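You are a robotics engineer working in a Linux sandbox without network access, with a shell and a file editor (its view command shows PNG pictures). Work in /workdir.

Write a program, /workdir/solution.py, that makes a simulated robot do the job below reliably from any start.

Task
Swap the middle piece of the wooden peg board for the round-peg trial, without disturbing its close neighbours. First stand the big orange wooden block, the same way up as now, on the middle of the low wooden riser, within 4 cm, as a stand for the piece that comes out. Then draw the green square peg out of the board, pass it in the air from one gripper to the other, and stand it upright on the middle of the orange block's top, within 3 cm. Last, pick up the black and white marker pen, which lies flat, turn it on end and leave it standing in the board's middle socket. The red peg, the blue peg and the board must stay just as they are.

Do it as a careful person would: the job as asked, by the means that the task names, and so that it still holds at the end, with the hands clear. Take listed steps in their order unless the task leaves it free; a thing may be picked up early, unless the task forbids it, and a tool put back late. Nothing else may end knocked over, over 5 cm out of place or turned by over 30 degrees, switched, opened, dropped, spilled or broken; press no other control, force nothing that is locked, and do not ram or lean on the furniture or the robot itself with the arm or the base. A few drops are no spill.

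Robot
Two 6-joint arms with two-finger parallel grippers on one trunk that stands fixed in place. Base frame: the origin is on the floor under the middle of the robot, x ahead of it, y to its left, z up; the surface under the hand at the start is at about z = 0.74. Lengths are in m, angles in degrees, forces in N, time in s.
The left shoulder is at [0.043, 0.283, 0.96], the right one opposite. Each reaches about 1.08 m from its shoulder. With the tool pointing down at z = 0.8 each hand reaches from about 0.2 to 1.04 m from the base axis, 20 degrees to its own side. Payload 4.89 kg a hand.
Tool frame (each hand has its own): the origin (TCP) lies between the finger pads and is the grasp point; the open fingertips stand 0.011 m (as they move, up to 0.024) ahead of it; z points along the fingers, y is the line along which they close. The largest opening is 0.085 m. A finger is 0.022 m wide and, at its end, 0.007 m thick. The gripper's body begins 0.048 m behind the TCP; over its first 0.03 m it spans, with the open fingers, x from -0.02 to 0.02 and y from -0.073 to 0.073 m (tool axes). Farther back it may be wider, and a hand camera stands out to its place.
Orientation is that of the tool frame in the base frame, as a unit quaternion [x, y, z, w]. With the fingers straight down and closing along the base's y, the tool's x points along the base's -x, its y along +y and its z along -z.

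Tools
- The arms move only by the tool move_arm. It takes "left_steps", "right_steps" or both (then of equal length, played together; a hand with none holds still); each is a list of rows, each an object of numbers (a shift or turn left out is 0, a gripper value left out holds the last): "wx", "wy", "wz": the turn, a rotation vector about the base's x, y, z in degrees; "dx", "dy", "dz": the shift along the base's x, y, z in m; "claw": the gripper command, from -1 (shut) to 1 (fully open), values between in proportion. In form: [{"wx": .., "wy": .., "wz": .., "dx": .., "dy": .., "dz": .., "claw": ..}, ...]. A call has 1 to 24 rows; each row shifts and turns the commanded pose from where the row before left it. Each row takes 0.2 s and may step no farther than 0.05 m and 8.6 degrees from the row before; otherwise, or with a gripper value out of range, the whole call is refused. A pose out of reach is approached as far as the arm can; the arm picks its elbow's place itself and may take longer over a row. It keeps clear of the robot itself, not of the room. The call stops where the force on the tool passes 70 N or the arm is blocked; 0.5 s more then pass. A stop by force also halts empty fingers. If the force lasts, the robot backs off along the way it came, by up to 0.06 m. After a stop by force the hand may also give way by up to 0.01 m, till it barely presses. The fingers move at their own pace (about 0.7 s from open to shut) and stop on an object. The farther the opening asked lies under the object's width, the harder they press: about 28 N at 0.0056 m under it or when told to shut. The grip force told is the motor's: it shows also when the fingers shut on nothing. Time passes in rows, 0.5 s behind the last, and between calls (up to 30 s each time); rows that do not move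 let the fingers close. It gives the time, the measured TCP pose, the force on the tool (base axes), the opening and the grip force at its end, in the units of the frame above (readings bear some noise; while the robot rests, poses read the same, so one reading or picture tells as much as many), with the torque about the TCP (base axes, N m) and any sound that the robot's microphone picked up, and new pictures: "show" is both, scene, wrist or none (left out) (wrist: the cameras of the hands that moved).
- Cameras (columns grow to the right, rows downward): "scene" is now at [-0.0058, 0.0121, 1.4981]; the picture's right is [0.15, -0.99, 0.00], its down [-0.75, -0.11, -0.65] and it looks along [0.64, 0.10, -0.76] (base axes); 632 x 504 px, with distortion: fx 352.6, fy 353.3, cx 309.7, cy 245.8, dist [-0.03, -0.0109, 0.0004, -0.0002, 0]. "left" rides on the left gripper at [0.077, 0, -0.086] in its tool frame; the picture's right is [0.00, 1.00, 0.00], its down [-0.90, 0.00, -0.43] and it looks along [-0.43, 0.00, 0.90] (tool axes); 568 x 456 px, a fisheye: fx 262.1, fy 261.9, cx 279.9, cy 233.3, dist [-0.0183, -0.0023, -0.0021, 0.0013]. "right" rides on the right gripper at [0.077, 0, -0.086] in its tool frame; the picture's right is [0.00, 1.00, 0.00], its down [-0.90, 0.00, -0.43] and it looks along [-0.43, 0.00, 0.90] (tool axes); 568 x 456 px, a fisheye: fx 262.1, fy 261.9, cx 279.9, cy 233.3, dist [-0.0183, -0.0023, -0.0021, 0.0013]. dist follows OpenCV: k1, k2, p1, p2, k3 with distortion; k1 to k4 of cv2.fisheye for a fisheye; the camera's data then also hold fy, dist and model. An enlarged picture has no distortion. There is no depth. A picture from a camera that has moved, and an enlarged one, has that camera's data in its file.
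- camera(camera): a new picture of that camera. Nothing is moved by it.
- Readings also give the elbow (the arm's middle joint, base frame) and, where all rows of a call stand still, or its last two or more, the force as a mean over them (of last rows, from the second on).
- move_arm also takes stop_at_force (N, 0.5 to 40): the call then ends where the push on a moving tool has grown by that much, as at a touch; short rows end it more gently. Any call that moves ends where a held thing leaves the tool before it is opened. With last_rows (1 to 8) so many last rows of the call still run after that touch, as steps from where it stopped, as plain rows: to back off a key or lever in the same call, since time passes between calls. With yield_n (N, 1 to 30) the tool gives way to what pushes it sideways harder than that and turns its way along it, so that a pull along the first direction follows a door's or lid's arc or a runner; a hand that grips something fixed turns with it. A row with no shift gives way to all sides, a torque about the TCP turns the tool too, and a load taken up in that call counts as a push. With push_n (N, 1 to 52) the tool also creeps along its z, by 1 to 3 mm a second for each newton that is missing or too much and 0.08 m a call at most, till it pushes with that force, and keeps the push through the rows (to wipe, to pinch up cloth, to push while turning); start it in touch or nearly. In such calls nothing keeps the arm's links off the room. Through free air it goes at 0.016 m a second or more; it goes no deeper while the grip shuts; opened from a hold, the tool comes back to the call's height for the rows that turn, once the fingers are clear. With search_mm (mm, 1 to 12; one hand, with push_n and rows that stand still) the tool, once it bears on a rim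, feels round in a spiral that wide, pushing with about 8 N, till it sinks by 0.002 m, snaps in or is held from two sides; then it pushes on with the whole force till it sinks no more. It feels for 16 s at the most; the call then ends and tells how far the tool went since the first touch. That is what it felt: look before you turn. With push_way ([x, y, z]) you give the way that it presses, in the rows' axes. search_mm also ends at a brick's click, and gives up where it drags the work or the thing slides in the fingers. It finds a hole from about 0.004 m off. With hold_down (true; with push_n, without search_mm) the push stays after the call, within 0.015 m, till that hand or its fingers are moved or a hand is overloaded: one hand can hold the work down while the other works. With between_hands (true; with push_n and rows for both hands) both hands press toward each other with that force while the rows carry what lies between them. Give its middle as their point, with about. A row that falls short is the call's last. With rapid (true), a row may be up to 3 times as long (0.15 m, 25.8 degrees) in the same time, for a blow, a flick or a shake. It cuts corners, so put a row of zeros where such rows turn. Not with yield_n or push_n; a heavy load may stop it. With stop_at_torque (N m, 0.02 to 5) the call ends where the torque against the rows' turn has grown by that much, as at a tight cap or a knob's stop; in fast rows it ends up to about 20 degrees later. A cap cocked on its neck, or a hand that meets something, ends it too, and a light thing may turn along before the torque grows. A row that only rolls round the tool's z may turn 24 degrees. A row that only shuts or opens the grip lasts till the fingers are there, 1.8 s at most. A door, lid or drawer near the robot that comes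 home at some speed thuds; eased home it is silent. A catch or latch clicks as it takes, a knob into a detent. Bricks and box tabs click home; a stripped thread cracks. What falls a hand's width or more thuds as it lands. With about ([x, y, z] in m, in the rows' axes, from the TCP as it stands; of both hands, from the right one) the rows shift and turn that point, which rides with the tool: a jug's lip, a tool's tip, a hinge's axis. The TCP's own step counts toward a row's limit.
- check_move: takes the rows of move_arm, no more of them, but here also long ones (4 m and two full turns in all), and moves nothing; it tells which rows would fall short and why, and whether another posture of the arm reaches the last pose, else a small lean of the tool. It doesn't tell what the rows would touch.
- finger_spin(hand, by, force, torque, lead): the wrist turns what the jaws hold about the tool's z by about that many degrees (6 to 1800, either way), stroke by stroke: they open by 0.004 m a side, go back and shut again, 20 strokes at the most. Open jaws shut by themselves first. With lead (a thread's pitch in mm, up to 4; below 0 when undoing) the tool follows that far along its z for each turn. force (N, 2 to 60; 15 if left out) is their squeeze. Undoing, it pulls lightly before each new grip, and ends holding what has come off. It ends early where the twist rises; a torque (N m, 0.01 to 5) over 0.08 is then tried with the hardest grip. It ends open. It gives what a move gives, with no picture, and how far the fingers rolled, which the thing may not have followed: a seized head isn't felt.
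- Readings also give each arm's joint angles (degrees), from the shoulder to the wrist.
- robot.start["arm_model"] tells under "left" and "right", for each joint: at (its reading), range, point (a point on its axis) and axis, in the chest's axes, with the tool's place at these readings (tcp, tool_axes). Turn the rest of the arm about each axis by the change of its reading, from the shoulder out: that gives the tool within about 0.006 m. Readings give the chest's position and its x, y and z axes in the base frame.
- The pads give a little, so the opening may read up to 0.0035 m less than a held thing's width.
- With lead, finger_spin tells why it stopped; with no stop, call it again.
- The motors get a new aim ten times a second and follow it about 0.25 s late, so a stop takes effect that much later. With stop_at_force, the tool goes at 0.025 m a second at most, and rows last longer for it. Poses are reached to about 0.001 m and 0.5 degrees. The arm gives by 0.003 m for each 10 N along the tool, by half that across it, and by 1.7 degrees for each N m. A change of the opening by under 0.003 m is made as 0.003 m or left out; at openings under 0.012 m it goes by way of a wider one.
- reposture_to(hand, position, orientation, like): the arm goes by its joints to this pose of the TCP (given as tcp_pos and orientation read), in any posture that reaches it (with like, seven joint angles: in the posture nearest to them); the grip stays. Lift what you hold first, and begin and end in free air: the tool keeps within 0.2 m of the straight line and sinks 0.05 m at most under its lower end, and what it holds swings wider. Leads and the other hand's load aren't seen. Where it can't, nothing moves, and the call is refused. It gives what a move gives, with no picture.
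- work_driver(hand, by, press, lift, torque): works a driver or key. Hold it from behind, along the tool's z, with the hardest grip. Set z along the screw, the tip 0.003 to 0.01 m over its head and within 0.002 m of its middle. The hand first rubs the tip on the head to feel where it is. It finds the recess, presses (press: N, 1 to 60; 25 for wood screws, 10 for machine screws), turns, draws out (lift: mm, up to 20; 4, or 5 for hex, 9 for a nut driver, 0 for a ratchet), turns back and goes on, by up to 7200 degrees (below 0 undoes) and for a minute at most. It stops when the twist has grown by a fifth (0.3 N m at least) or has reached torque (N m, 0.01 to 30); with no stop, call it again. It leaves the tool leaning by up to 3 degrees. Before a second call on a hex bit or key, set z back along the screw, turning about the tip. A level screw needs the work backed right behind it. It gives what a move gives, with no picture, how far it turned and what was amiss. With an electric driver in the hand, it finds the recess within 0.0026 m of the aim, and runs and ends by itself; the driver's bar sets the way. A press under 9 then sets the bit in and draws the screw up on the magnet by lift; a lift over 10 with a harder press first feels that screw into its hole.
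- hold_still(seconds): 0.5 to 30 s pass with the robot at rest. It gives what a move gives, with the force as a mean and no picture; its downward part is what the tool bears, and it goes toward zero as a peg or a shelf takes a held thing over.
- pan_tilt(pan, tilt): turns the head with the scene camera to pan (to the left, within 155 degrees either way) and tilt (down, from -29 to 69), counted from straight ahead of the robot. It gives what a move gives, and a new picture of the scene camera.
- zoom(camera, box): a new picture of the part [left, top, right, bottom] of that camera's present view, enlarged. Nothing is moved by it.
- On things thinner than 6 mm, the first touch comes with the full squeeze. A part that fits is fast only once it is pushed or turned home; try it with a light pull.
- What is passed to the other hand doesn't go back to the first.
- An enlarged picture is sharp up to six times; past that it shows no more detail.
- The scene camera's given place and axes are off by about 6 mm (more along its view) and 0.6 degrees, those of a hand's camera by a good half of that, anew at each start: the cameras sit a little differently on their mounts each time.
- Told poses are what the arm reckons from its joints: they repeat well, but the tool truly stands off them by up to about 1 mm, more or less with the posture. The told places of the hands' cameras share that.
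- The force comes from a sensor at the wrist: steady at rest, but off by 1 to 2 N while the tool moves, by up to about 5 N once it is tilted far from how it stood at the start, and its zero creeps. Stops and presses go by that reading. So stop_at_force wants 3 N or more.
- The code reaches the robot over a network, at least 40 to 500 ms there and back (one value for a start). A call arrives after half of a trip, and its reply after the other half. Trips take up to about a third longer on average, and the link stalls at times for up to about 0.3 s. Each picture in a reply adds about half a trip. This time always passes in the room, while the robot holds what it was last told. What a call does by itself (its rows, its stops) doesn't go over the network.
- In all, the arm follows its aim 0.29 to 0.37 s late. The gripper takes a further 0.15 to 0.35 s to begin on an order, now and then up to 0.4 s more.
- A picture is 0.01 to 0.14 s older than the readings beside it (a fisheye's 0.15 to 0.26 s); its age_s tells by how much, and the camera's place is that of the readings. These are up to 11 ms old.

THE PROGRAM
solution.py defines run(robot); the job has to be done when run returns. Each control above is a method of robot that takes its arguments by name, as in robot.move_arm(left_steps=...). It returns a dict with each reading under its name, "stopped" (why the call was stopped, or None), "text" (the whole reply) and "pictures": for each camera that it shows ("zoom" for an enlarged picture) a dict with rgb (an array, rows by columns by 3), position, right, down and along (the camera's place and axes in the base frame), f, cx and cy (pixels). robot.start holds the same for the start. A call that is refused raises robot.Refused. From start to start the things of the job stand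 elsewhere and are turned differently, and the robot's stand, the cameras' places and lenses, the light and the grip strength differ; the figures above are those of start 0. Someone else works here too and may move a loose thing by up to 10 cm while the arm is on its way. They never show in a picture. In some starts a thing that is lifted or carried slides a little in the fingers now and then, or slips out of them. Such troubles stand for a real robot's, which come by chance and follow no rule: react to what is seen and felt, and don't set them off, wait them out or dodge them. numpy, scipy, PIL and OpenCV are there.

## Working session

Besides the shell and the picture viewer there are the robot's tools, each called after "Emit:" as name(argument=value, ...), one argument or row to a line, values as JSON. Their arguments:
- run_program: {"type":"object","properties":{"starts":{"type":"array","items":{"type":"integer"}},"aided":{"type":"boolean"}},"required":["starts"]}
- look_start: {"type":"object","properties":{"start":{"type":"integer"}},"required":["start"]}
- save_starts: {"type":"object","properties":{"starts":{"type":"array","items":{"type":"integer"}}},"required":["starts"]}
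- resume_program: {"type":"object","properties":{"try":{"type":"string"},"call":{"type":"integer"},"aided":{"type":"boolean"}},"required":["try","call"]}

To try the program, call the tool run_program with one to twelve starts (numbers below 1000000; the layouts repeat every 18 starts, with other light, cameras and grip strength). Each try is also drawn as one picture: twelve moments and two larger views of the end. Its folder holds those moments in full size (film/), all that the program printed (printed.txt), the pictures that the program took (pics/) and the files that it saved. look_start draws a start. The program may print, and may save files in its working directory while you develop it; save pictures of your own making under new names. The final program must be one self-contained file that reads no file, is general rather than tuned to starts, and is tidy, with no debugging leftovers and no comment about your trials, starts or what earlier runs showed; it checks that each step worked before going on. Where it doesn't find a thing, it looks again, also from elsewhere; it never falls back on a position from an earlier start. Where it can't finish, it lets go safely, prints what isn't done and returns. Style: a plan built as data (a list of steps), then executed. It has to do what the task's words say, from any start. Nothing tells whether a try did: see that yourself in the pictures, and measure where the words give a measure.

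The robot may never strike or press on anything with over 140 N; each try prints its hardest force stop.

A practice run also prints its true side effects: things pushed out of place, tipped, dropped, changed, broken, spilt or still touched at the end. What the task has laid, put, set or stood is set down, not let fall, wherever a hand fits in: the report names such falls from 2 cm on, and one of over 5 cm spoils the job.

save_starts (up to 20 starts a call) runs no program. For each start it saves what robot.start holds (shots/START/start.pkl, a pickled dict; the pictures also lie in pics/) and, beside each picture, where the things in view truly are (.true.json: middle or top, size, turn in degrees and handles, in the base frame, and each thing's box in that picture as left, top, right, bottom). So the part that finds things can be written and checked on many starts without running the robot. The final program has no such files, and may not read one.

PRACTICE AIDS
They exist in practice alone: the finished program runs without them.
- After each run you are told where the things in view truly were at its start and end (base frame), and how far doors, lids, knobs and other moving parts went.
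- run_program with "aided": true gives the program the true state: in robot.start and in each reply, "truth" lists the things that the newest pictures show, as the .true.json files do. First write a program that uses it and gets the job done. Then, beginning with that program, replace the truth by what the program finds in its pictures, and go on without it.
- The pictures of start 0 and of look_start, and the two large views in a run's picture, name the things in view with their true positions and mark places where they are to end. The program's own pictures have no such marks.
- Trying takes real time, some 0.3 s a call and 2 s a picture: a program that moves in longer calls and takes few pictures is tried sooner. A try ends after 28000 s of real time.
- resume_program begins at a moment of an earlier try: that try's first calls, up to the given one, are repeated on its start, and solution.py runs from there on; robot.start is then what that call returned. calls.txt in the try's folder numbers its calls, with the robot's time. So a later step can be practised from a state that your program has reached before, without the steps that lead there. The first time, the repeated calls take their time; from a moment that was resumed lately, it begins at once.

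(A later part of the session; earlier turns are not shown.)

```bash
cd /workdir; cat parts/20_vision.py
```

```text
# ---------------------------------------------------------------- pictures

# How much a pixel looks like a colour, from log(red / green), log(green / blue) and log brightness,
# each taken relative to the wood of the table.
COLOURS = {
    "red": lambda a, b, v: ramp(a - b, 0.45, 0.8) * ramp(a, 0.1, 0.35),
    "green": lambda a, b, v: ramp(-a, 0.32, 0.55) * ramp(b - a, 0.0, 0.3),
    "blue": lambda a, b, v: ramp(-b, 0.58, 0.8) * ramp(-a, 0.2, 0.35),
    "orange": lambda a, b, v: ramp(a, -0.01, 0.12) * ramp(b - a, -0.45, -0.2),
    "pale": lambda a, b, v: ramp(-a - b, 0.15, 0.35) * ramp(a + b, -0.68, -0.55) * ramp(v, -0.3, 0.0),
    "white": lambda a, b, v: ramp(-a - b, 0.1, 0.5) * ramp(v, -0.55, -0.1) * ramp(-np.abs(a + 0.2), -0.35, -0.2),
    "wood": lambda a, b, v: ramp(-np.abs(a), -0.2, -0.12) * ramp(-np.abs(b), -0.25, -0.15) * ramp(v, -0.9, -0.6),
    "black": lambda a, b, v: ramp(-v, 0.25, 0.7) * ramp(-a - b, -0.1, 0.25) * ramp(-np.abs(a + 0.15), -0.45, -0.3),
}
PALM_EDGE = np.array([0.017, 0.0, -0.048, 1.0])     # in the tool frame; a hand's camera sees nothing below it


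@dataclass
class Camera:
    """What has been learnt about one camera: how it sits on its mount, and the table's tone in it."""
    name: str
    mount: np.ndarray = field(default_factory=lambda: np.eye(4))
    wood: np.ndarray = None

    def doubt(self):
        """The likely error of the told place (m) and axes (rad)."""
        return np.repeat([0.006, 0.011] if self.name == "scene" else [0.0035, 0.006], 3)


class View:
    """One picture, with the geometry of its camera."""

    def __init__(self, picture, camera, tool=None):
        self.camera, self.lens, self.tool = camera, picture, tool
        self.told = make_pose(np.c_[picture["right"], picture["down"], picture["along"]], picture["position"])
        self.rgb = cv2.GaussianBlur(picture["rgb"].astype(np.float32), (0, 0), 0.7)
        logs = np.log(self.rgb + 8)
        tones = np.dstack([logs[..., 0] - logs[..., 1], logs[..., 1] - logs[..., 2], logs.mean(2)])
        woody = (np.abs(tones[..., 0] - 0.3) < 0.2) & (np.abs(tones[..., 1] - 0.55) < 0.25) & (tones[..., 2] > 3.8)
        wood = np.median(tones[woody], 0) if woody.any() else np.array([0.27, 0.5, 4.8])
        if camera.wood is None:
            camera.wood = wood
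        self.tones = tones - np.r_[camera.wood[:2], wood[2]].astype(np.float32)
        self.maps = {}

    def pose(self):
        return self.told @ self.camera.mount

    def pixels(self, points):
        """Pixels of points given in the camera's frame, and whether they fall inside the picture."""
        lens = self.lens
        radius = np.maximum(np.hypot(points[..., 0], points[..., 1]), 1e-9)
        if lens.get("model") == "fisheye":
            angle = np.arctan2(radius, points[..., 2])
            spread = angle * np.polyval([*lens["dist"][::-1], 1], angle * angle)
            palm = inverse(self.pose()) @ self.tool @ PALM_EDGE
            seen = (angle < 1.05) & (points[..., 1] < palm[1] / palm[2] * points[..., 2])
        else:
            slope = radius / np.maximum(points[..., 2], 1e-6)
            seen = slope < 1.4
            slope = np.minimum(slope, 1.4)
            spread = slope * np.polyval([*lens.get("dist", (0, 0))[1::-1], 1], slope * slope)
        pixels = points[..., :2] * (spread / radius)[..., None] * [lens["f"], lens.get("fy", lens["f"])]
        pixels += [lens["cx"], lens["cy"]]
        height, width = self.rgb.shape[:2]
        return pixels, seen & (pixels > 1).all(-1) & (pixels < [width - 2, height - 2]).all(-1)

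    def likeness(self, colour):
        if colour not in self.maps:
            self.maps[colour] = COLOURS[colour](*np.moveaxis(self.tones, 2, 0)).astype(np.float32)
        return self.maps[colour]

    def colour_at(self, colour, points):
        """Likeness to a colour at points of the camera's frame, and whether they are in the picture."""
        pixels, seen = self.pixels(points)
        index = np.where(seen[..., None], np.rint(pixels), 0).astype(int)
        return self.likeness(colour)[index[..., 1], index[..., 0]] * seen, seen


def sample(image, pixels):
    """Interpolated image values at an array of pixels."""
    flat = pixels.reshape(len(pixels), -1, 2).astype(np.float32)
    values = cv2.remap(image, flat, None, cv2.INTER_LINEAR, borderMode=cv2.BORDER_REPLICATE)
    return values.reshape(*pixels.shape[:-1], *image.shape[2:])


# ---------------------------------------------------------------- how the things look

class BoxShape:
    """A box with rounded edges; the faces named by their normals have its colour.

    A face that is seen flatter than the gloss mirrors its surroundings instead."""

    def __init__(self, colour, size, centre=(0, 0, 0), rounding=0.0, faces="x+ x- y+ y- z+ z-", footless=False,
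                 gloss=0.25):
        self.colour, self.rounding, self.gloss = colour, rounding, gloss
        half, rows = np.asarray(size) / 2 - rounding, []
        for (first, second, along), one, two in product(((0, 1, 2), (0, 2, 1), (1, 2, 0)), (-1, 1), (-1, 1)):
            painted = ["xyz"[axis] + "-+"[sign > 0] in faces for axis, sign in ((first, one), (second, two))]
            if not any(painted) or (footless and second == 2 and two < 0):
                continue
            count = int(np.clip(half[along] / half.max() * 12, 4, 12))
            for share in np.linspace(-1, 1, 2 * count + 1)[1::2] * 0.92:
                tangent, normal1, normal2 = np.eye(3)[[along, first, second]] * [[1], [one], [two]]
                rows.append((centre + half * (normal1 + normal2 + share * tangent), tangent, normal1, normal2, painted))
        self.points, self.tangents, self.normals1, self.normals2, self.painted = map(np.array, zip(*rows))

    def outline(self, eyes):
        """Points on the edges, their outward directions, and which of them bound the colour, for each eye."""
        rays = unit(self.points - eyes[:, None])
        facing = -np.stack([(rays * self.normals1).sum(2), (rays * self.normals2).sum(2)], 2)
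        shows = (facing > 0) & self.painted
        mirrors = (shows & (facing < self.gloss)).any(2)
        outward = unit(np.cross(self.tangents, rays))
        outward *= np.sign((outward * np.where(shows[..., :1], self.normals2, self.normals1)).sum(2))[..., None]
        return self.points + self.rounding * outward, outward, (shows[..., 0] ^ shows[..., 1]) & ~mirrors


class RodShape:
    """A stretch of a round rod along z; an end is 'free', a 'ring' where the colour changes, or None if hidden."""

    def __init__(self, colour, radius, low, high, ends):
        self.colour, self.radius = colour, radius
        self.ends = [end for end in zip((low, high), (-1, 1), ends) if end[2]]
        count = max(2, round((high - low) / 0.007))
        self.heights = np.linspace(low, high, 2 * count + 1)[1::2]

    def outline(self, eyes):
        near = unit(eyes * [1, 1, 0])[:, None]
        side = np.cross(UP, near)
        bulge = np.minimum(self.radius / np.linalg.norm(eyes[:, :2], axis=1), 0.9)[:, None, None]
        points, outward, bounds = [], [], [np.ones((len(eyes), 2 * len(self.heights)), bool)]
        for sign in (-1, 1):
            radial = sign * np.sqrt(1 - bulge ** 2) * side + bulge * near
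            points.append(self.radius * radial + self.heights[:, None] * UP)
            outward.append(np.broadcast_to(radial, points[-1].shape))
        angles = np.radians([-40, -14, 14, 40])[:, None]
        radial = np.cos(angles) * near + np.sin(angles) * side
        for height, sign, kind in self.ends:
            points.append((self.radius - 0.001 * (kind == "free")) * radial + height * UP)
            rays = unit(points[-1] - eyes[:, None])
            across = unit(np.cross(np.cross(UP, radial), rays))
            outward.append(across * np.sign(sign * across[..., 2:]))
            bounds.append((kind == "ring") | (sign * rays[..., 2] > -0.1))
        return np.concatenate(points, 1), np.concatenate(outward, 1), np.concatenate(bounds, 1)


def seated_peg(colour, x, top):
    """The part of a peg that shows above the board."""
    height = SIZE["peg"][2] - SOCKET_DEPTH
    return BoxShape(colour, (*SIZE["peg"][:2], height), (x, 0, top - height / 2), 0.0015, footless=True)


@dataclass
class Look:
    """The coloured shapes of a thing, points in and beside it with their colours, and how to search for it."""
    shapes: list
    probes: list
    step: float
    length: float
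    symmetry: int       # degrees of turn about z after which it looks the same

    def yaw_step(self):
        return 2.4 * self.step / self.length


PEG_TOP = SIZE["board"][2] / 2 + SIZE["peg"][2] - SOCKET_DEPTH
BUTT = RodShape("black", 0.0085, -0.0675, -0.059, ("free", "ring"))
BARREL = RodShape("white", 0.0085, -0.059, 0.0185, ("ring", "ring"))
CAP = RodShape("black", 0.009, 0.0185, 0.0675, ("ring", "free"))
LOOKS = {
    "block": Look([BoxShape("orange", SIZE["block"], rounding=0.001, faces="y+ y- z+ z-", gloss=0)],
                  [("orange", (0, 0, 0.03))]
                  + [("orange", (x, y, 0.04)) for x, y in product((-0.045, 0.045), (-0.018, 0.018))],
                  0.007, 0.135, 180),
    "riser": Look([BoxShape("pale", SIZE["riser"], faces="z+")],
                  [("pale", (x, y, SIZE["riser"][2] / 2)) for x, y in product((0, -0.22, 0.22), (0, -0.1, 0.1))],
                  0.014, 0.487, 180),
    "board": Look([seated_peg("red", -PEG_PITCH, PEG_TOP), seated_peg("blue", PEG_PITCH, PEG_TOP)],
                  [("red", (-PEG_PITCH, 0, PEG_TOP - 0.015)), ("blue", (PEG_PITCH, 0, PEG_TOP - 0.015))],
                  0.006, 0.17, 360),
    "peg": Look([BoxShape("green", SIZE["peg"], rounding=0.0015)],
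                [("green", (0, 0, z)) for z in (0.0, 0.03, -0.03)], 0.005, 0.085, 90),
    "seated peg": Look([seated_peg("green", 0, SIZE["peg"][2] / 2)],
                       [("green", (0, 0, z)) for z in (0.02, 0.038, 0.0)], 0.005, 0.085, 90),
    "pen": Look([BUTT, BARREL, CAP],
                [("white", (0, 0, 0)), ("white", (0, 0, -0.045)), ("black", (0, 0, 0.032)), ("black", (0, 0, 0.056))]
                + [("wood", (0, y, z)) for y, z in product((-0.02, 0.02), (-0.03, 0.04))],
                0.004, 0.135, 360),
    "pen on its butt": Look([RodShape("white", 0.0085, -0.04, 0.0185, (None, "ring")), CAP], [], 0.004, 0.135, 360),
    "pen on its cap": Look([BUTT, BARREL, RodShape("black", 0.009, 0.0185, 0.04, ("ring", None))],
                           [], 0.004, 0.135, 360),
}


# ---------------------------------------------------------------- fitting a thing to pictures

def outline_score(look, poses, view, reach):
    """For each pose: how well the colours end at the outline, probed this far (m) to both sides of it."""
    to_camera = inverse(view.pose()) @ poses
    eyes = inverse(to_camera)[:, :3, 3]
    reach = np.maximum(reach, 1.3 * np.linalg.norm(eyes, axis=1) / view.lens["f"])[:, None, None]
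    total, count = 0, 0
    for shape in look.shapes:
        points, outward, bounds = shape.outline(eyes)
        inside, _ = view.colour_at(shape.colour, apply(to_camera, points - reach * outward))
        outside, seen = view.colour_at(shape.colour, apply(to_camera, points + reach * outward))
        total = total + (inside * (1 - outside) * seen * bounds).sum(1)
        count = count + bounds.sum(1)
    return total / np.maximum(count, 1)


def probe_score(probes, poses, view):
    to_camera = inverse(view.pose()) @ poses
    likeness = [view.colour_at(colour, to_camera[:, :3] @ [*point, 1])[0] for colour, point in probes]
    return np.mean(ramp(np.array(likeness), 0, 0.6), 0)


def nudged(pose, axes, changes):
    """Poses that differ from one by rows of three shifts and a rotation vector, along the given axes."""
    changes = np.atleast_2d(changes)
    poses = np.tile(pose, (len(changes), 1, 1))
    poses[:, :3, 3] += changes[:, :3] @ axes.T
    poses[:, :3, :3] = Rotation.from_rotvec(changes[:, 3:] @ axes.T).as_matrix() @ pose[:3, :3]
    return poses


def climb(look, pose, views, axes, spread, doubt):
    """Random search round a pose, closing in, for the best outline."""
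    random = np.random.default_rng(0)
    for scale in (1.0, 0.6, 0.35, 0.2):
        poses = nudged(pose, axes, np.vstack([np.zeros(6), random.normal(size=(220, 6)) * spread * scale]))
        scores = np.mean([outline_score(look, poses, view, look.step * max(scale, 0.4)) for view in views], 0)
        pose = poses[np.argmax(scores - doubt(poses))]
    return pose


@dataclass
class Edges:
    """Outline points of a thing, and the edges in one picture that they belong to."""
    view: View
    points: np.ndarray
    pixels: np.ndarray
    normals: np.ndarray
    weights: np.ndarray
    whole: int          # how many outline points were looked for, in the picture or out of it

    def misses(self, pose, mount=None):
        """Signed distances in pixels from the outline at a pose to the edges."""
        camera = self.view.told @ (self.view.camera.mount if mount is None else mount)
        return ((self.view.pixels(apply(inverse(camera) @ pose, self.points))[0] - self.pixels) * self.normals).sum(1)

    def grain(self, pose):
        """How many pixels an outline may miss by and still be right."""
        return max(0.7, 0.0004 * self.view.lens["f"] / np.linalg.norm(self.view.told[:3, 3] - pose[:3, 3]))


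def find_edges(look, pose, view, reach):
    """Look across the outline, up to the reach (m), for the sharpest step out of each shape's colour."""
    to_camera = inverse(view.pose()) @ pose
    eye = inverse(to_camera)[None, :3, 3]
    span = max(2.5, reach * view.lens["f"] / np.linalg.norm(eye))
    offsets = np.arange(-np.ceil(span) - 3, np.ceil(span) + 3.5, 0.5)
    found, whole = [(np.zeros((0, 3)), np.zeros((0, 2)), np.zeros((0, 2)), np.zeros(0))], 0
    for shape in look.shapes:
        points, outward, bounds = (part[0] for part in shape.outline(eye))
        whole += bounds.sum()
        pixels, seen = view.pixels(apply(to_camera, points))
        normals = unit(view.pixels(apply(to_camera, points + 1e-4 * outward))[0] - pixels)
        keep = bounds & seen
        if not keep.any():
            continue
        points, pixels, normals = points[keep], pixels[keep], normals[keep]
        sideways = normals[:, None, None, ::-1] * [1, -1] * np.array([-1.5, 0, 1.5])[:, None]
        comb = pixels[:, None, None] + offsets[:, None, None] * normals[:, None, None] + sideways
        rgb, like = sample(view.rgb, comb).mean(2), sample(view.likeness(shape.colour), comb).mean(2)
        change = rgb[:, 7:-5] - rgb[:, 5:-7]
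        grey = change.mean(2)
        step = np.sqrt(grey ** 2 + 9 * ((change - grey[..., None]) ** 2).sum(2))
        leaves = np.clip(like[:, :-12] * (1.15 - like[:, 12:]), 0, 1)
        merit = step * leaves * np.exp(-0.5 * (offsets[6:-6] / span) ** 2)
        rows, peak = np.arange(len(points)), merit.argmax(1)
        for _ in range(3):
            around = np.clip(peak[:, None] + [-1, 0, 1], 0, step.shape[1] - 1)
            peak = around[rows, step[rows[:, None], around].argmax(1)]
        before, at, after = step[rows[:, None], np.clip(peak[:, None] + [-1, 0, 1], 0, step.shape[1] - 1)].T
        fine = np.clip(0.5 * (after - before) / np.maximum(2 * at - before - after, 1e-6), -0.5, 0.5)
        distance = offsets[6:-6][peak] + 0.5 * fine
        weights = ramp(at, 1.5, 5) * ramp(leaves[rows, peak], 0.1, 0.4)
        found.append((points, pixels + distance[:, None] * normals, normals, weights))
    return Edges(view, *map(np.concatenate, zip(*found)), whole)


def least_misses(misses, size, weights, limits=(6.0, 4.0, 2.5, 1.5, 1.5)):
    """Robust Gauss-Newton over unknowns that are scaled to be of size one beforehand."""
    values = np.zeros(size)
    for limit in limits:
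        now = misses(values)
        slopes = np.array([(misses(values + 1e-3 * row) - now) / 1e-3 for row in np.eye(size)])
        trust = weights / (1 + (now / limit) ** 2) ** 2
        values -= np.linalg.solve(slopes * trust @ slopes.T + np.eye(size), slopes @ (trust * now) + values)
    return values


@dataclass
class Fit:
    pose: np.ndarray
    match: float        # the share of the outline that lies on edges
    edges: list
    merit: float = 0.0


def align(look, pose, views, axes, freedom):
    """Pull the outline onto the edges; freedom tells how far the pose may go along and about the axes."""
    start, now = pose, pose
    for reach in (0.6 * look.step, 0.3 * look.step, 0.2 * look.step):
        edges = [find_edges(look, now, view, reach) for view in views]
        grains = [e.grain(now) for e in edges]

        def misses(values):
            moved = nudged(start, axes, values * freedom)[0]
            return np.concatenate([e.misses(moved) / grain for e, grain in zip(edges, grains)])

        values = least_misses(misses, 6, np.concatenate([e.weights for e in edges]))
        now = nudged(start, axes, values * freedom)[0]
    on_edge = np.concatenate([e.weights for e in edges]) * (np.abs(misses(values)) < 2)
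    return Fit(now, on_edge.sum() / max(sum(e.whole for e in edges), 1), edges)


RESTING = np.array([0.02, 0.02, 0.0005, 0.002, 0.002, 0.3])
UNSURE_HEIGHT = np.array([0.02, 0.02, 0.006, 0.01, 0.01, 0.3])
IN_FINGERS = np.array([0.012, 0.001, 0.012, 0.01, 0.2, 0.01])
LEANING = np.array([0.01, 0.01, 0.002, 0.2, 0.2, 0.001])
PROPPED = np.array([0.01, 0.01, 0.001, 0.1, 0.1, 0.2])
SLANTS = {"peg": range(15, 85, 8), "pen": (*range(50, 85, 6), *range(100, 135, 6))}     # of a rod that is propped up


def no_doubt(poses):
    return np.zeros(len(poses))


def best_fit(look, poses, views, axes, spread, freedom, doubt=no_doubt):
    """Refine the most promising of many poses, and keep the best; doubt tells what counts against a pose."""
    scores = np.mean([outline_score(look, poses, view, look.step) for view in views], 0) - doubt(poses)
    chosen = []
    for pose in poses[np.argsort(-scores)[:400]]:
        if len(chosen) < 4 and all(np.abs(pose[:3, 3] - other[:3, 3]).max() > 1.6 * look.step
                                   or np.abs(pose[:3, :3] - other[:3, :3]).max() > 0.2 for other in chosen):
            chosen.append(pose)
    fits = [align(look, climb(look, pose, views, axes, spread, doubt), views, axes, freedom) for pose in chosen]
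    for fit in fits:
        score = np.mean([outline_score(look, fit.pose[None], view, 0.4 * look.step) for view in views])
        fit.merit = fit.match + score - 2 * doubt(fit.pose[None])[0]
    return max(fits, key=lambda fit: fit.merit)


def candidates(look, view, posture, places):
    """Scores and poses for a thing in the given posture at the places, turned in any way about the vertical."""
    poses = np.tile(posture, (len(places), 1, 1))
    poses[:, :3, 3] = places
    if not any(look.probes[0][1][:2]):
        poses = poses[probe_score(look.probes[:1], poses, view) > 0.4]
    period = look.symmetry if posture[2, 2] > 0.999 else 360
    for rotation in Rotation.from_euler("z", np.arange(0, np.radians(period), look.yaw_step())).as_matrix():
        poses[:, :3, :3] = rotation @ posture[:3, :3]
        scores = probe_score(look.probes, poses, view)
        order = np.argsort(-scores)[:min(400, (scores > 0.6).sum())]
        yield scores[order], poses[order]


def search(look, view, seats, freedom=RESTING, doubt=no_doubt):
    """The best fit of a thing at any of the seats, which are pairs of a posture and places; None if there is none."""
    scores, poses = map(np.concatenate, zip(*(found for seat in seats for found in candidates(look, view, *seat))))
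    poses = poses[np.argsort(doubt(poses) - scores)[:5000]]
    spread = np.r_[look.step, look.step, 0, 0, 0, look.yaw_step()] * 0.8
    return best_fit(look, poses, [view], np.eye(3), spread, freedom, doubt) if len(poses) else None


def search_propped(name, view, places, support, outline):
    """The best fit of a rod that stands on the places at a slant, with its upper half resting on a support."""
    size, balls = size_of(name), box_balls(size_of(name), 0.008)

    def doubt(poses):
        whole = placed(poses, balls)
        upper = np.where(whole[..., 2:3] > poses[:, None, 2:3, 3], whole, whole + [0, 0, 1, 0])
        apart, sunk = box_gap(upper, support, outline), -box_gap(whole, support, outline)
        return 0.05 + 0.4 * (ramp(apart, 0.004, 0.014) + ramp(sunk, 0.001, 0.008))

    seats, away = [], beside(places, support, outline)
    for posture in (turn("y", slant) for slant in SLANTS[name]):
        height = half_height(posture, size)
        if height < outline[2] + size[0] / 2:
            seats.append((posture, places[(away > 0) & (away < size[2] / 2 * posture[0, 2] + size[0])] + height * UP))
    return search(LOOKS[name], view, seats, PROPPED, doubt)


def track(look, pose, views, spread, freedom=RESTING):
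    """The best fit of a resting thing within about the spread (m) of where it is thought to be."""
    steps = np.r_[spread, spread, min(spread, freedom[2]), 0, 0, 5 * spread]
    return best_fit(look, pose[None], views, np.eye(3), steps, freedom)


def fit_in_fingers(look, tool, inside, views):
    """The best fit of a held thing, which may have slid along the pads or turned between them."""
    def doubt(poses):
        change = inverse(tool) @ poses @ inverse(inside)
        return 0.05 * np.hypot(np.linalg.norm(change[:, :3, 3], axis=1) / 0.012, change[:, 0, 2] / 0.12)

    slides, turns = np.arange(-0.036, 0.037, 0.004), np.radians(np.arange(-36, 37, 4))
    changes = np.array([(x, 0, z, 0, angle, 0) for x, z, angle in product(slides, slides, turns)])
    poses = nudged(tool, tool[:3, :3], changes) @ inside
    return best_fit(look, poses, views, tool[:3, :3], np.array([0.003, 0, 0.003, 0, 0.04, 0]), IN_FINGERS, doubt)


def fit_in_socket(standing, views):
    """The best fit of the pen in its socket, either end down; it may lean, and its foot has some play."""
    def doubt(poses):
        return 1.0 * (np.abs(poses[:, 2, 2]) < np.cos(np.radians(52)))

    foot = shift(*standing[:3, 3]) @ shift(z=-SIZE["pen"][2] / 2)
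    play, leans = np.arange(-0.009, 0.01, 0.0045), np.radians(np.arange(-44, 45, 4))
    changes = np.array([(x, y, 0.009 * np.sin(np.hypot(a, b)), a, b, 0)
                        for x, y, a, b in product(play, play, leans, leans)
                        if np.hypot(a, b) < 0.87 and max(abs(x + 0.03 * b), abs(y - 0.03 * a)) < 0.012])
    poses = nudged(foot, np.eye(3), changes) @ inverse(foot) @ standing
    spread = np.array([0.002, 0.002, 0.001, 0.03, 0.03, 0])
    fits = [best_fit(LOOKS[look], poses @ turn("x", flip), views, np.eye(3), spread, LEANING, doubt)
            for look, flip in (("pen on its butt", 0), ("pen on its cap", 180))]
    return max(fits, key=lambda fit: fit.merit)


def ring_share(view, block):
    """How much of the pattern on the block's nearer end is growth rings, if its z axis points to its top."""
    to_camera = inverse(view.pose()) @ block
    end = np.sign(inverse(to_camera)[0, 3])
    right, up = np.meshgrid(0.0005 * np.arange(-46, 47), 0.0005 * np.arange(-84, 85))
    pixels, seen = view.pixels(apply(to_camera, np.dstack([0 * up + end * SIZE["block"][0] / 2, end * right, up])))
    light = sample(view.tones[..., 2], pixels)
    pattern = seen * np.clip(cv2.GaussianBlur(light, (0, 0), 1) - cv2.GaussianBlur(light, (0, 0), 4), -0.03, 0.03)
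    rings = (np.hypot(right - PITH[0], up - PITH[1]) / 0.0007).astype(int).ravel()
    return (np.bincount(rings, pattern.ravel()) ** 2 / np.bincount(rings).clip(1)).sum() / ((pattern ** 2).sum() + 1e-9)


def calibrate(board, fits):
    """Adjust the board's pose and the mounts of all cameras that saw it, together; returns the pose.

    Each arm stands a little off its told pose, so each camera may see the board a little shifted."""
    board = upright(board, TABLE_Z + SIZE["board"][2] / 2)
    edges = [e for fit in fits for e in fit.edges]
    cameras = {e.view.camera.name: e.view.camera for e in edges}

    def unpack(values):
        pose = nudged(board, np.eye(3), values[:6] * RESTING)[0]
        return pose, {name: (shift(*nine[6:] * 0.001) @ pose, twist(nine[:6] * camera.doubt()))
                      for (name, camera), nine in zip(cameras.items(), values[6:].reshape(-1, 9))}

    def misses(values):
        seen = unpack(values)[1]
        return np.concatenate([e.misses(*seen[e.view.camera.name]) / e.grain(board) for e in edges])

    weights = 0.25 * np.concatenate([e.weights for e in edges])
    pose, seen = unpack(least_misses(misses, 6 + 9 * len(cameras), weights, (30, 12, 6, 3, 2, 1.5)))
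    for name, camera in cameras.items():
        camera.mount = seen[name][1]
    return pose
```

```bash
cd /workdir; cat parts/35_seeing.py parts/50_steps.py
```

```text
# ---------------------------------------------------------------- finding the things

TABLE = ((0.2, -0.6), (1.15, 0.85))
HEAD_POSES = ((10, 50), (40, 55), (-25, 50), (10, 68))
LOOKOUTS = (("left", (0.45, 0.35, 1.08)), ("right", (0.45, -0.15, 1.08)),
            ("left", (0.75, 0.3, 1.08)), ("right", (0.75, -0.15, 1.12)))
LYING = turn("y", 90)
POSTURES = {"peg": (np.eye(4), LYING), "pen": (LYING,)}
AFTER_A_FALL = {"block": (turn("x", 90), LYING), "pen": (np.eye(4), turn("x", 180))}      # further postures
SUPPORTS = {"block": ("riser",), "peg": ("riser", "board", "block"), "pen": ("riser", "board")}
GOOD_MATCH = {"block": 0.62, "riser": 0.55, "board": 0.55, "peg": 0.55, "pen": 0.55}
CLEAR_MATCH = 0.78


def on_top(support, support_name, name):
    """The pose of a thing that stands on the middle of another's top."""
    return make_pose(position=support[:3, 3] + UP * (size_of(support_name)[2] + size_of(name)[2]) / 2)


def in_socket(board, name, place=0):
    """The pose of a peg or the pen that stands in one of the board's sockets."""
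    return board @ shift(place * PEG_PITCH, 0, (SIZE["board"][2] + size_of(name)[2]) / 2 - SOCKET_DEPTH)


def nearest_twin(name, pose, last):
    """Of the poses in which a thing looks the same, the likeliest after the one it last had."""
    if name == "peg" and lean(pose) > 45:     # a peg that topples leaves its foot behind
        behind = last @ [0, 0, -0.25, 1]
        if pose[:2, 2] @ (pose[:2, 3] - behind[:2]) < 0:
            pose = pose @ turn("x", 180)
    spins_unseen = name == "pen" and abs(pose[2, 2]) > 0.5
    twins = [pose @ turn("z", angle) for angle in range(0, 360, 1 if spins_unseen else LOOKS[name].symmetry)]
    if name == "block":
        twins += [twin @ turn("x", 180) for twin in twins]
    return min(twins, key=lambda twin: gap(twin, last)[1])


class Observer(Body):
    """The robot with its cameras."""

    def __init__(self, robot):
        super().__init__(robot)
        self.cameras = {name: Camera(name) for name in ("scene", *HANDS)}
        self.head, self.overview = None, None
        self.table = None       # a picture of the table with the arms out of the way

    def view(self, hand):
        self.settle()
        return View(self.call("camera", camera=hand)["pictures"][hand], self.cameras[hand], self.tcp(hand))

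    def scene(self, head=HEAD_POSES[0]):
        self.settle()
        picture = self.call("pan_tilt", pan=head[0], tilt=head[1])["pictures"]["scene"]
        self.head, self.overview = head, View(picture, self.cameras["scene"])
        return self.overview

    def enlarged(self, view, pose, half):
        """A list with an enlarged picture of what is within half (m) of a pose; empty if that is out of the view."""
        point = (inverse(view.pose()) @ pose)[:3, 3]
        centre, seen = view.pixels(point)
        if not seen:
            return []
        reach = half * view.lens["f"] / point[2] * np.array([1.2, 1.0])
        box = np.clip([centre - reach, centre + reach], 0, view.rgb.shape[1::-1]).astype(int)
        picture = self.call("zoom", camera=view.camera.name, box=box.ravel().tolist())["pictures"]["zoom"]
        return [View(picture, view.camera)]

    def close_up(self, pose, half):
        """The same from the scene camera, which looks ahead again if it has to."""
        self.settle()
        views = self.enlarged(self.overview, pose, half)
        return views if views or self.head == HEAD_POSES[0] else self.enlarged(self.scene(), pose, half)

    def outlooks(self):
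        """Pictures of the table, from one place after another."""
        for head in HEAD_POSES:
            yield self.scene(head)
        for hand, position in LOOKOUTS:
            if hand not in self.held:
                self.go(hand, tool_pose(position))
                view = self.view(hand)
                self.rest([hand])
                yield view

    def bareness(self, spots):
        """For each spot, the share of the surroundings that shows as bare table."""
        patches = (spots * [1, 1, 0] + TABLE_Z * UP)[:, None] + grid(0.01, (-0.08, -0.08), (0.081, 0.081))
        return self.table.colour_at("wood", apply(inverse(self.table.pose()), patches))[0].mean(1)

    def fence_off(self):
        """Keep the arms from reaching out past the table's right edge, where other equipment stands."""
        view, sides = self.scene(HEAD_POSES[2]), np.arange(0, -1, -0.01)
        points = np.array([[(x, y, TABLE_Z) for x in np.arange(0.45, 0.75, 0.02)] for y in sides])
        wood = view.colour_at("wood", apply(inverse(view.pose()), points))[0].mean(1)
        edge = sides[wood > 0.5].min(initial=-0.3)
        self.walls.append((shift(1.02, edge - 0.56, 1.0), np.array([1.0, 1.0, 2.0])))

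    def seats(self, name, region, eye):
        """The ways in which a thing may rest in a region, in sight of an eye: (look, posture, places of its middle)."""
        look, size = LOOKS[name], size_of(name)
        places = grid(look.step, *region) + TABLE_Z * UP
        for support in SUPPORTS.get(name, ()):
            if support in self.at:
                pose, outline = self.at[support], size_of(support)
                top = pose[2, 3] + outline[2] / 2
                away = beside(places, pose, outline)
                sighted = places + (eye - places) * (top - places[:, 2:]) / (eye[2] - places[:, 2:])
                hidden = (beside(sighted, pose, outline) < 1e-3) & (support == "riser")
                places[away < 1e-3, 2] = top
                places = places[(away < 1e-3) | ((away > size.min() / 2 - look.step) & ~hidden)]
        postures = POSTURES.get(name, (np.eye(4),)) + AFTER_A_FALL.get(name, ()) * (name in self.lost)
        for posture, level in product(postures, np.unique(places[:, 2])):
            yield look, posture, places[places[:, 2] == level] + UP * half_height(posture, size)
        if name == "peg":
            socket = in_socket(self.at["board"], name)[:3, 3]
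            yield LOOKS["seated peg"], np.eye(4), socket + grid(0.005, (-0.01, -0.01), (0.011, 0.011))

    def propped(self, name, view, region):
        """Fits of a fallen thing that leans on the side of another, with its low end on the table or the riser."""
        for support in SUPPORTS[name]:
            pose, outline = self.at[support], size_of(support)
            places = grid(LOOKS[name].step, *region) + (pose[2, 3] - outline[2] / 2) * UP
            yield search_propped(name, view, places, pose, outline)

    def note(self, name, pose):
        self.at[name] = nearest_twin(name, pose, self.at.get(name, self.lost.get(name, pose)))
        if name == "board":
            self.at.update(red=in_socket(pose, "red", -1), blue=in_socket(pose, "blue", 1))

    def in_board(self, name):
        """Whether a thing has one end in the middle socket."""
        ends = apply(self.at[name], np.outer((-0.5, 0.5), UP) * size_of(name))
        return np.linalg.norm(ends - self.at["board"][:3, 3] + 0.009 * UP, axis=1).min() < 0.025

    def on_riser(self, name):
        return beside(self.at[name][None, :3, 3], self.at["riser"], SIZE["riser"])[0] < 1e-3

    def socket_free(self):
        return "peg" not in self.at or not self.in_board("peg")

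    def sighting(self, name, view, region, freedom):
        """The best fit of a resting thing in one picture, or None if there is no good one."""
        seats = self.seats(name, region, view.pose()[:3, 3])
        fits = [search(look, view, [seat], freedom) for look, *seat in seats]
        if name == "block" and name in self.at:     # where a picture leaves doubt, it has stayed where it was
            last = levelled(self.at[name])
            last[2, 3] = TABLE_Z + SIZE["riser"][2] * self.on_riser(name) + half_height(last, SIZE[name])
            fits.append(track(LOOKS[name], last, [view], 0.002))
            fits[-1].merit += 0.1
        if name == "pen" and self.socket_free():
            fits.append(fit_in_socket(in_socket(self.at["board"], name), [view]))
        if name in SLANTS and name in self.lost and not any(fit.match > 0.9 for fit in fits if fit):
            fits.extend(self.propped(name, view, region))
        fits = [fit for fit in fits if fit and fit.merit > fit.match >= GOOD_MATCH[name]]
        return max(fits, key=lambda fit: fit.merit, default=None)

    def spot(self, name, views, region, freedom=RESTING):
        """Search pictures for a resting thing in a region until one shows it clearly; True if it is there."""
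        fits = []
        for view in views:
            fit = self.sighting(name, view, region, freedom)
            if fit and view is self.overview:
                for closer in self.close_up(fit.pose, 0.07 + 0.7 * size_of(name).max()):
                    fit = self.sighting(name, closer, region, freedom)
            if fit:
                fits.append(fit)
                if fit.match >= CLEAR_MATCH:
                    break
        if fits:
            self.note(name, max(fits, key=lambda fit: fit.merit).pose)
        return bool(fits)

    def spot_again(self, name, views, reach=0.14):
        middle = self.at[name][:2, 3]
        return self.spot(name, views, (middle - reach, middle + reach))

    def find(self, name, freedom=RESTING):
        """Search the whole table for a thing."""
        if not self.spot(name, self.outlooks(), TABLE, freedom):
            raise Trouble(f"the {name} is nowhere to be seen")

    def shows(self, name, views):
        """Whether a thing shows where it was set down; its pose is refined if so."""
        if not views:
            return False
        fit = (fit_in_socket(in_socket(self.at["board"], name), views) if name == "pen"
               else track(LOOKS[name], self.at[name], views, 0.003))
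        if fit.match > 0.45:
            self.note(name, fit.pose)
        return fit.match > 0.45

    def still_there(self, name, hand):
        """Whether a thing is where the open fingers of a hand are about to come down on it."""
        pose = self.at[name]
        look = LOOKS["seated peg" if name == "peg" and self.in_board(name) else name]
        fit = track(look, pose, [self.view(hand)], 0.002)
        across = (fit.pose - pose)[:3, 3] @ self.tcp(hand)[:3, 1]
        return fit.match > 0.4 and abs(across) < 0.004 and gap(pose, nearest_twin(name, fit.pose, pose))[1] < 8

    def tell_top(self, views):
        """Tell the block's top from its base by the growth rings, in the first picture that shows them."""
        for view in views:
            pose = track(LOOKS["block"], self.at["block"], [view], 0.003).pose
            twins = [pose, pose @ turn("x", 180)]
            shares = [ring_share(view, twin) for twin in twins]
            if max(shares) > max(0.15, 3 * min(shares)):
                self.at["block"] = twins[np.argmax(shares)]
                return

    def block_below(self, hand):
        """Whether a hand's camera sees the block, where it was, below the peg that it holds."""
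        fit = track(LOOKS["block"], self.at["block"], [self.view(hand)], 0.002)
        return fit.match > 0.4 and gap(fit.pose, self.at["block"])[0] < 0.008

    def check_grip(self, hand, witnesses=()):
        """See how a held thing lies in the fingers; returns how far (m) it has slid."""
        name, inside = self.held[hand]
        views = [self.view(camera) for camera in (hand, *witnesses)] + self.close_up(self.where(name), 0.12)
        tool = self.tcp(hand)
        fit = fit_in_fingers(LOOKS[name], tool, inside, views)
        if fit.match < 0.25:
            return 0.0
        now = inverse(tool) @ fit.pose
        self.held[hand] = (name, now)
        return np.linalg.norm(inverse(now)[:3, 3] - inverse(inside)[:3, 3])


# ---------------------------------------------------------------- the steps

TOUCH_N = 4.0
BRUSH_N = 3.0           # about the block's weight
LOOSE_GRIP = 0.01       # a thing that has slid this far in the fingers is gripped anew
NEAR_ENOUGH = {"block": 0.03, "peg": 0.022, "pen": 0.025}
MOST_SETBACKS = 12      # for each thing


def make_room(job, _):
    """Draw the hands in before they swing aside, and see how far the table reaches."""
    for hand in HANDS:
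        job.go(hand, shift(x=min(0.42 - job.tcp(hand)[0, 3], 0)) @ job.tcp(hand))
    job.rest()
    job.table = job.scene()
    job.fence_off()


def survey(job, _):
    """Find the things, and learn from the red and blue pegs how each camera sits on its mount."""
    for name in ("board", "riser", "block"):
        job.find(name, UNSURE_HEIGHT)
    job.at["peg"] = in_socket(job.at["board"], "peg")
    views = job.close_up(job.at["board"], 0.14)
    for hand in HANDS:
        for pose in job.viewpoints(hand, job.at["peg"][:3, 3] + 0.02 * UP, 3):
            job.go(hand, pose)
            views.append(job.view(hand))
        job.rest()
    for spread in (0.009, 0.004, 0.002):
        fits = [track(LOOKS["board"], job.at["board"], [view], spread, UNSURE_HEIGHT) for view in views]
        fits = [fit for fit in fits if fit.match > 0.5]
        if len(fits) < 3:
            raise Trouble("the board's pegs do not show clearly")
        job.note("board", calibrate(job.at["board"], fits))
    job.at["peg"] = in_socket(job.at["board"], "peg")
    job.find("riser")
    job.find("block")
    job.spot("pen", [job.scene()], TABLE)


def aim(job, name):
    """Bring an open hand over a thing, following it until it keeps still; returns the grip."""
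    grip = job.choose_grip(name)
    for _ in range(8):
        job.rest([OTHER[grip.hand]])
        job.set_fingers(grip.hand, grip.opening)
        job.go(grip.hand, raised(grip.pose, HOVER))
        before = job.at[name]
        if not job.spot_again(name, [job.view(grip.hand)]):
            raise Trouble(f"the {name} is not where it was")
        distance, angle = gap(before, job.at[name])
        grip.pose = job.at[name] @ inverse(before) @ grip.pose
        if distance > 0.015 or angle > 8:
            grip = job.choose_grip(name)
        elif distance < 0.004 and angle < 3:
            job.slide(grip.hand, raised(grip.pose, 0.04))
            if job.still_there(name, grip.hand):
                return grip
            job.slide(grip.hand, raised(grip.pose, HOVER))
    raise Trouble(f"the {name} does not keep still")


def set_down(job, hand, depth):
    """Lower a held thing until it touches, let go and withdraw."""
    name = job.held[hand][0]
    job.slide(hand, raised(job.tcp(hand), -depth), 0.003, TOUCH_N)
    job.release(hand, OPENING[name])
    job.slide(hand, withdrawn(name, job.tcp(hand)))


def touch_down(job, hand, pose):
    """Lower the tool by feel; True if it meets something at about the given pose."""
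    touched = (job.slide(hand, raised(pose, 0.008), 0.004, TOUCH_N)
               or job.slide(hand, raised(pose, -0.012), 0.001, TOUCH_N))
    return touched and job.tcp(hand)[2, 3] - pose[2, 3] < 0.02


def close_on(job, name, grip):
    """Come down on a thing and shut the fingers on it."""
    if job.slide(grip.hand, grip.pose, 0.005, guard=6) or not job.grasp(grip.hand, name):
        job.set_fingers(grip.hand, grip.opening)
        job.slide(grip.hand, raised(job.tcp(grip.hand), HOVER))
        raise Trouble(f"the fingers missed the {name}")


def drag_out(job, name, grip):
    """Draw a thing along on its support, between the fingers or under their shut tips."""
    hand = grip.hand
    if grip.opening:
        close_on(job, name, grip)
        job.slide(hand, shift(*grip.drag) @ job.tcp(hand), PACE[name], guard=10)
        job.release(hand, grip.opening)
    elif touch_down(job, hand, grip.pose):
        row = {"dx": float(grip.drag[0] / 24), "dy": float(grip.drag[1] / 24)}
        job.move(hand, [row] * 24, push_n=12 if name == "block" else 5, push_way=[0, 0, -1])
        job.move(hand, [{"dz": 0.01}])
        job.at[name] = shift(*grip.drag) @ job.at[name]
    job.slide(hand, raised(job.tcp(hand), HOVER))


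def tip_over(job, grip):
    """Tip the toppled block over an edge with the shut fingertips, as one tips a book from a shelf."""
    hand, block = grip.hand, job.at["block"]
    if touch_down(job, hand, grip.pose):
        stroke = tipping_stroke(block, block @ grip.edge, job.tcp(hand))
        job.move(hand, rows_through(stroke[0], stroke[1:]))
        job.at["block"] = tipped(block, block @ grip.edge, 60)
    job.slide(hand, raised(job.tcp(hand), HOVER))


def put_aside(job, hand):
    job.go(hand, raised(job.choose_spot(hand), CLEARANCE))
    set_down(job, hand, 2 * CLEARANCE)


def pick(job, name):
    if job.holder(name):
        return
    if name == "block" and "peg" in job.placed:
        job.placed.discard("peg")
        pick(job, "peg")
    for hand in list(job.held):
        put_aside(job, hand)
    job.rest()
    if not job.spot_again("board", job.close_up(job.at["board"], 0.14)):
        job.find("board")
    job.find(name)
    if name == "block" and name in job.lost:
        job.tell_top(job.end_views())
    grip = aim(job, name)
    if grip.edge is not None:
        tip_over(job, grip)
        raise Trouble("the block had toppled and has been tipped over")
    if grip.drag is not None:
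        drag_out(job, name, grip)
        raise Trouble(f"the {name} could not be lifted where it was and has been drawn nearer")
    hand, lift = grip.hand, CLEARANCE + 0.025 * job.in_board(name)
    close_on(job, name, grip)
    job.slide(hand, raised(job.tcp(hand), lift), 0.008)
    slid = job.check_grip(hand)
    if grip.makeshift:
        put_aside(job, hand)
        raise Trouble(f"the {name} lay awkwardly and has been shifted")
    if slid > LOOSE_GRIP:
        set_down(job, hand, lift)
        raise Trouble(f"the {name} slid in the fingers")


def hand_over(job, name):
    giver = job.holder(name)
    taker = OTHER[giver]
    if giver == job.taker:
        return
    job.rest()
    job.go(giver, job.choose_meeting(giver))
    job.check_grip(giver)
    job.set_fingers(taker, OPENING[name])
    for _ in range(4):
        job.go(taker, taking_grip(job.where(name), job.tcp(giver)) @ APPROACH)
        if job.check_grip(giver, [taker]) < 0.005:
            break
    if job.slide(taker, taking_grip(job.where(name), job.tcp(giver)), 0.005, guard=6) or not job.grasp(taker, name):
        job.set_fingers(taker, OPENING[name])
        job.slide(taker, job.tcp(taker) @ APPROACH)
        raise Trouble("the second hand missed the peg")
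    job.release(giver, OPENING[name])
    job.taker = taker
    job.slide(giver, job.tcp(giver) @ APPROACH)
    job.rest()
    job.check_grip(taker)


def feel_along(job, hand, path):
    """Carry the block by feel, with a look at the grip every so often: dragged along, it would push things aside."""
    inside = job.held[hand][1]
    for first in range(0, len(path), 7):
        touched = job.follow(hand, np.array([job.tcp(hand), *path[first:first + 7]]), PACE["block"], BRUSH_N)
        job.check_grip(hand)
        if gap(inside, job.held[hand][1])[0] > LOOSE_GRIP:
            set_down(job, hand, 2 * CLEARANCE)
            raise Trouble("the block slid in the fingers")
        if touched:
            raise Trouble("the block touched something on its way")


def carry(job, name, goal):
    """Carry a held thing low. The block goes slowly over the table, and then up and over the riser's edge in one go."""
    hand = job.holder(name)
    path = job.route(hand, goal)
    if name == "block":
        middles = (path @ job.held[hand][1])[:, :3, 3]
        low = max(np.argmax(middles[:, 2] > middles[0, 2] + 0.015) - 3, 0)
        over = np.argmax(beside(middles, job.at["riser"], SIZE["riser"] - 0.06) < 0.001)
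        if low < over:
            feel_along(job, hand, path[1:low + 1])
            job.travel(hand, path[low:over + 1], 0.028)
            path = np.array([job.tcp(hand), *path[over:]])
    job.travel(hand, path)


def check_standing(job, name):
    """Judge, from where it was last seen, whether a thing stands at its place."""
    offset = (job.at[name] - job.place_of(name))[:3, 3]
    slant = lean(end_down(job.at[name], make_pose(TOOL_DOWN)) if name == "pen" else job.at[name])
    if np.linalg.norm(offset) > NEAR_ENOUGH[name] or abs(offset[2]) > 0.01 or slant > 15:
        job.placed.discard(name)
        raise Trouble(f"the {name} does not stand at its place", name)
    job.placed.add(name)


def confirm(job, name, hand_views=()):
    """Look at the place where a thing should stand, and elsewhere if it does not show there."""
    if not job.shows(name, [*hand_views, *job.close_up(job.place_of(name), 0.12)]):
        job.placed.discard(name)
        job.rest()
        job.find(name)
    check_standing(job, name)


def check_block(job):
    """See from afar that nobody has moved the block off its place."""
    job.spot_again("block", job.close_up(job.at["block"], 0.16))
    check_standing(job, "block")


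def check_block_below(job, hand):
    """The same from the hand that holds the peg over it, which draws back for a better look if in doubt."""
    if not job.block_below(hand):
        over = job.tcp(hand)
        job.go(hand, shift(x=-0.3) @ over)
        job.find("block")
        check_standing(job, "block")
        job.go(hand, over)


def put(job, name):
    hand, height = job.holder(name), PAUSE_HEIGHT[name]
    if name == "peg":
        check_block(job)
    pose = job.choose_place(name)
    carry(job, name, raised(pose, height))
    for _ in range(4):
        job.check_grip(hand)
        if name == "peg":
            check_block_below(job, hand)
        thing, place = end_down(job.where(name), job.tcp(hand)), job.place_of(name)
        pose = upright(shift(*place[:3, 3]) @ make_pose(thing[:3, :3]), place[2, 3]) @ inverse(thing) @ job.tcp(hand)
        distance, angle = gap(raised(pose, height), job.tcp(hand))
        if distance < 0.004 and angle < 2.5:
            break
        if ease(job.space(hand, OPENING[name], (name,)), [*descent(pose, height), withdrawn(name, pose)]) is None:
            pose = job.choose_place(name)
        job.go(hand, raised(pose, height))
    job.slide(hand, raised(pose, height))
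    if not touch_down(job, hand, pose):
        job.slide(hand, raised(pose, height))
        raise Trouble(f"the {name} did not touch down where it should")
    job.release(hand, OPENING[name])
    job.at[name] = levelled(job.at[name])
    job.at[name][2, 3] = job.place_of(name)[2, 3]
    job.slide(hand, withdrawn(name, job.tcp(hand)), 0.01)
    confirm(job, name, [job.view(hand)])


def finish(job, _):
    job.rest()
    check_block(job)
    for name in ("block", "peg", "pen"):
        confirm(job, name)


@dataclass(frozen=True)
class Step:
    title: str
    action: callable
    thing: str = None


PLAN = [
    Step("take the arms out of the view", make_room),
    Step("find the things and calibrate the cameras", survey),
    Step("pick up the orange block", pick, "block"),
    Step("stand the block on the middle of the riser", put, "block"),
    Step("draw the green peg out of the board", pick, "peg"),
    Step("pass the peg to the other gripper", hand_over, "peg"),
    Step("stand the peg on the middle of the block", put, "peg"),
    Step("pick up the marker pen", pick, "pen"),
    Step("stand the pen in the middle socket", put, "pen"),
    Step("take the hands clear and check the result", finish),
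]


def back_off(job):
    """Lift the empty hands away from whatever they are near."""
    for hand in HANDS:
        tcp, space = job.tcp(hand), job.space(hand)
        ways = [pose for pose in (tcp @ shift(z=-0.06), raised(tcp, 0.04)) if space.free(pose[None], 0.003)]
        if hand not in job.held and tcp[2, 3] < 1.0 and ways:
            job.slide(hand, ways[0])
    job.rest()


def let_go(job):
    for hand in list(job.held):
        put_aside(job, hand)
    back_off(job)


def attempt(action, *arguments):
    """Run an action; returns the trouble that it met, if any."""
    try:
        action(*arguments)
    except Trouble as trouble:
        return trouble
    return None


def run(robot):
    job, index, setbacks = Job(robot), 0, Counter()
    while index < len(PLAN):
        step = PLAN[index]
        job.setbacks = setbacks[step.thing]
        trouble = None if step.thing in job.placed else attempt(step.action, job, step.thing)
        if trouble is None:
            index += 1
            continue
        thing = trouble.thing or step.thing
        print(f"{step.title}: {trouble}")
        setbacks[thing] += 1
        if setbacks[thing] > MOST_SETBACKS:
            attempt(let_go, job)
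            print("Not done:", "; ".join(step.title for step in PLAN[index:] if step.thing not in job.placed))
            return
        attempt(back_off, job)
        if thing and not job.holder(thing):
            index = [step.thing for step in PLAN].index(thing)
    print("The job is done.")
```

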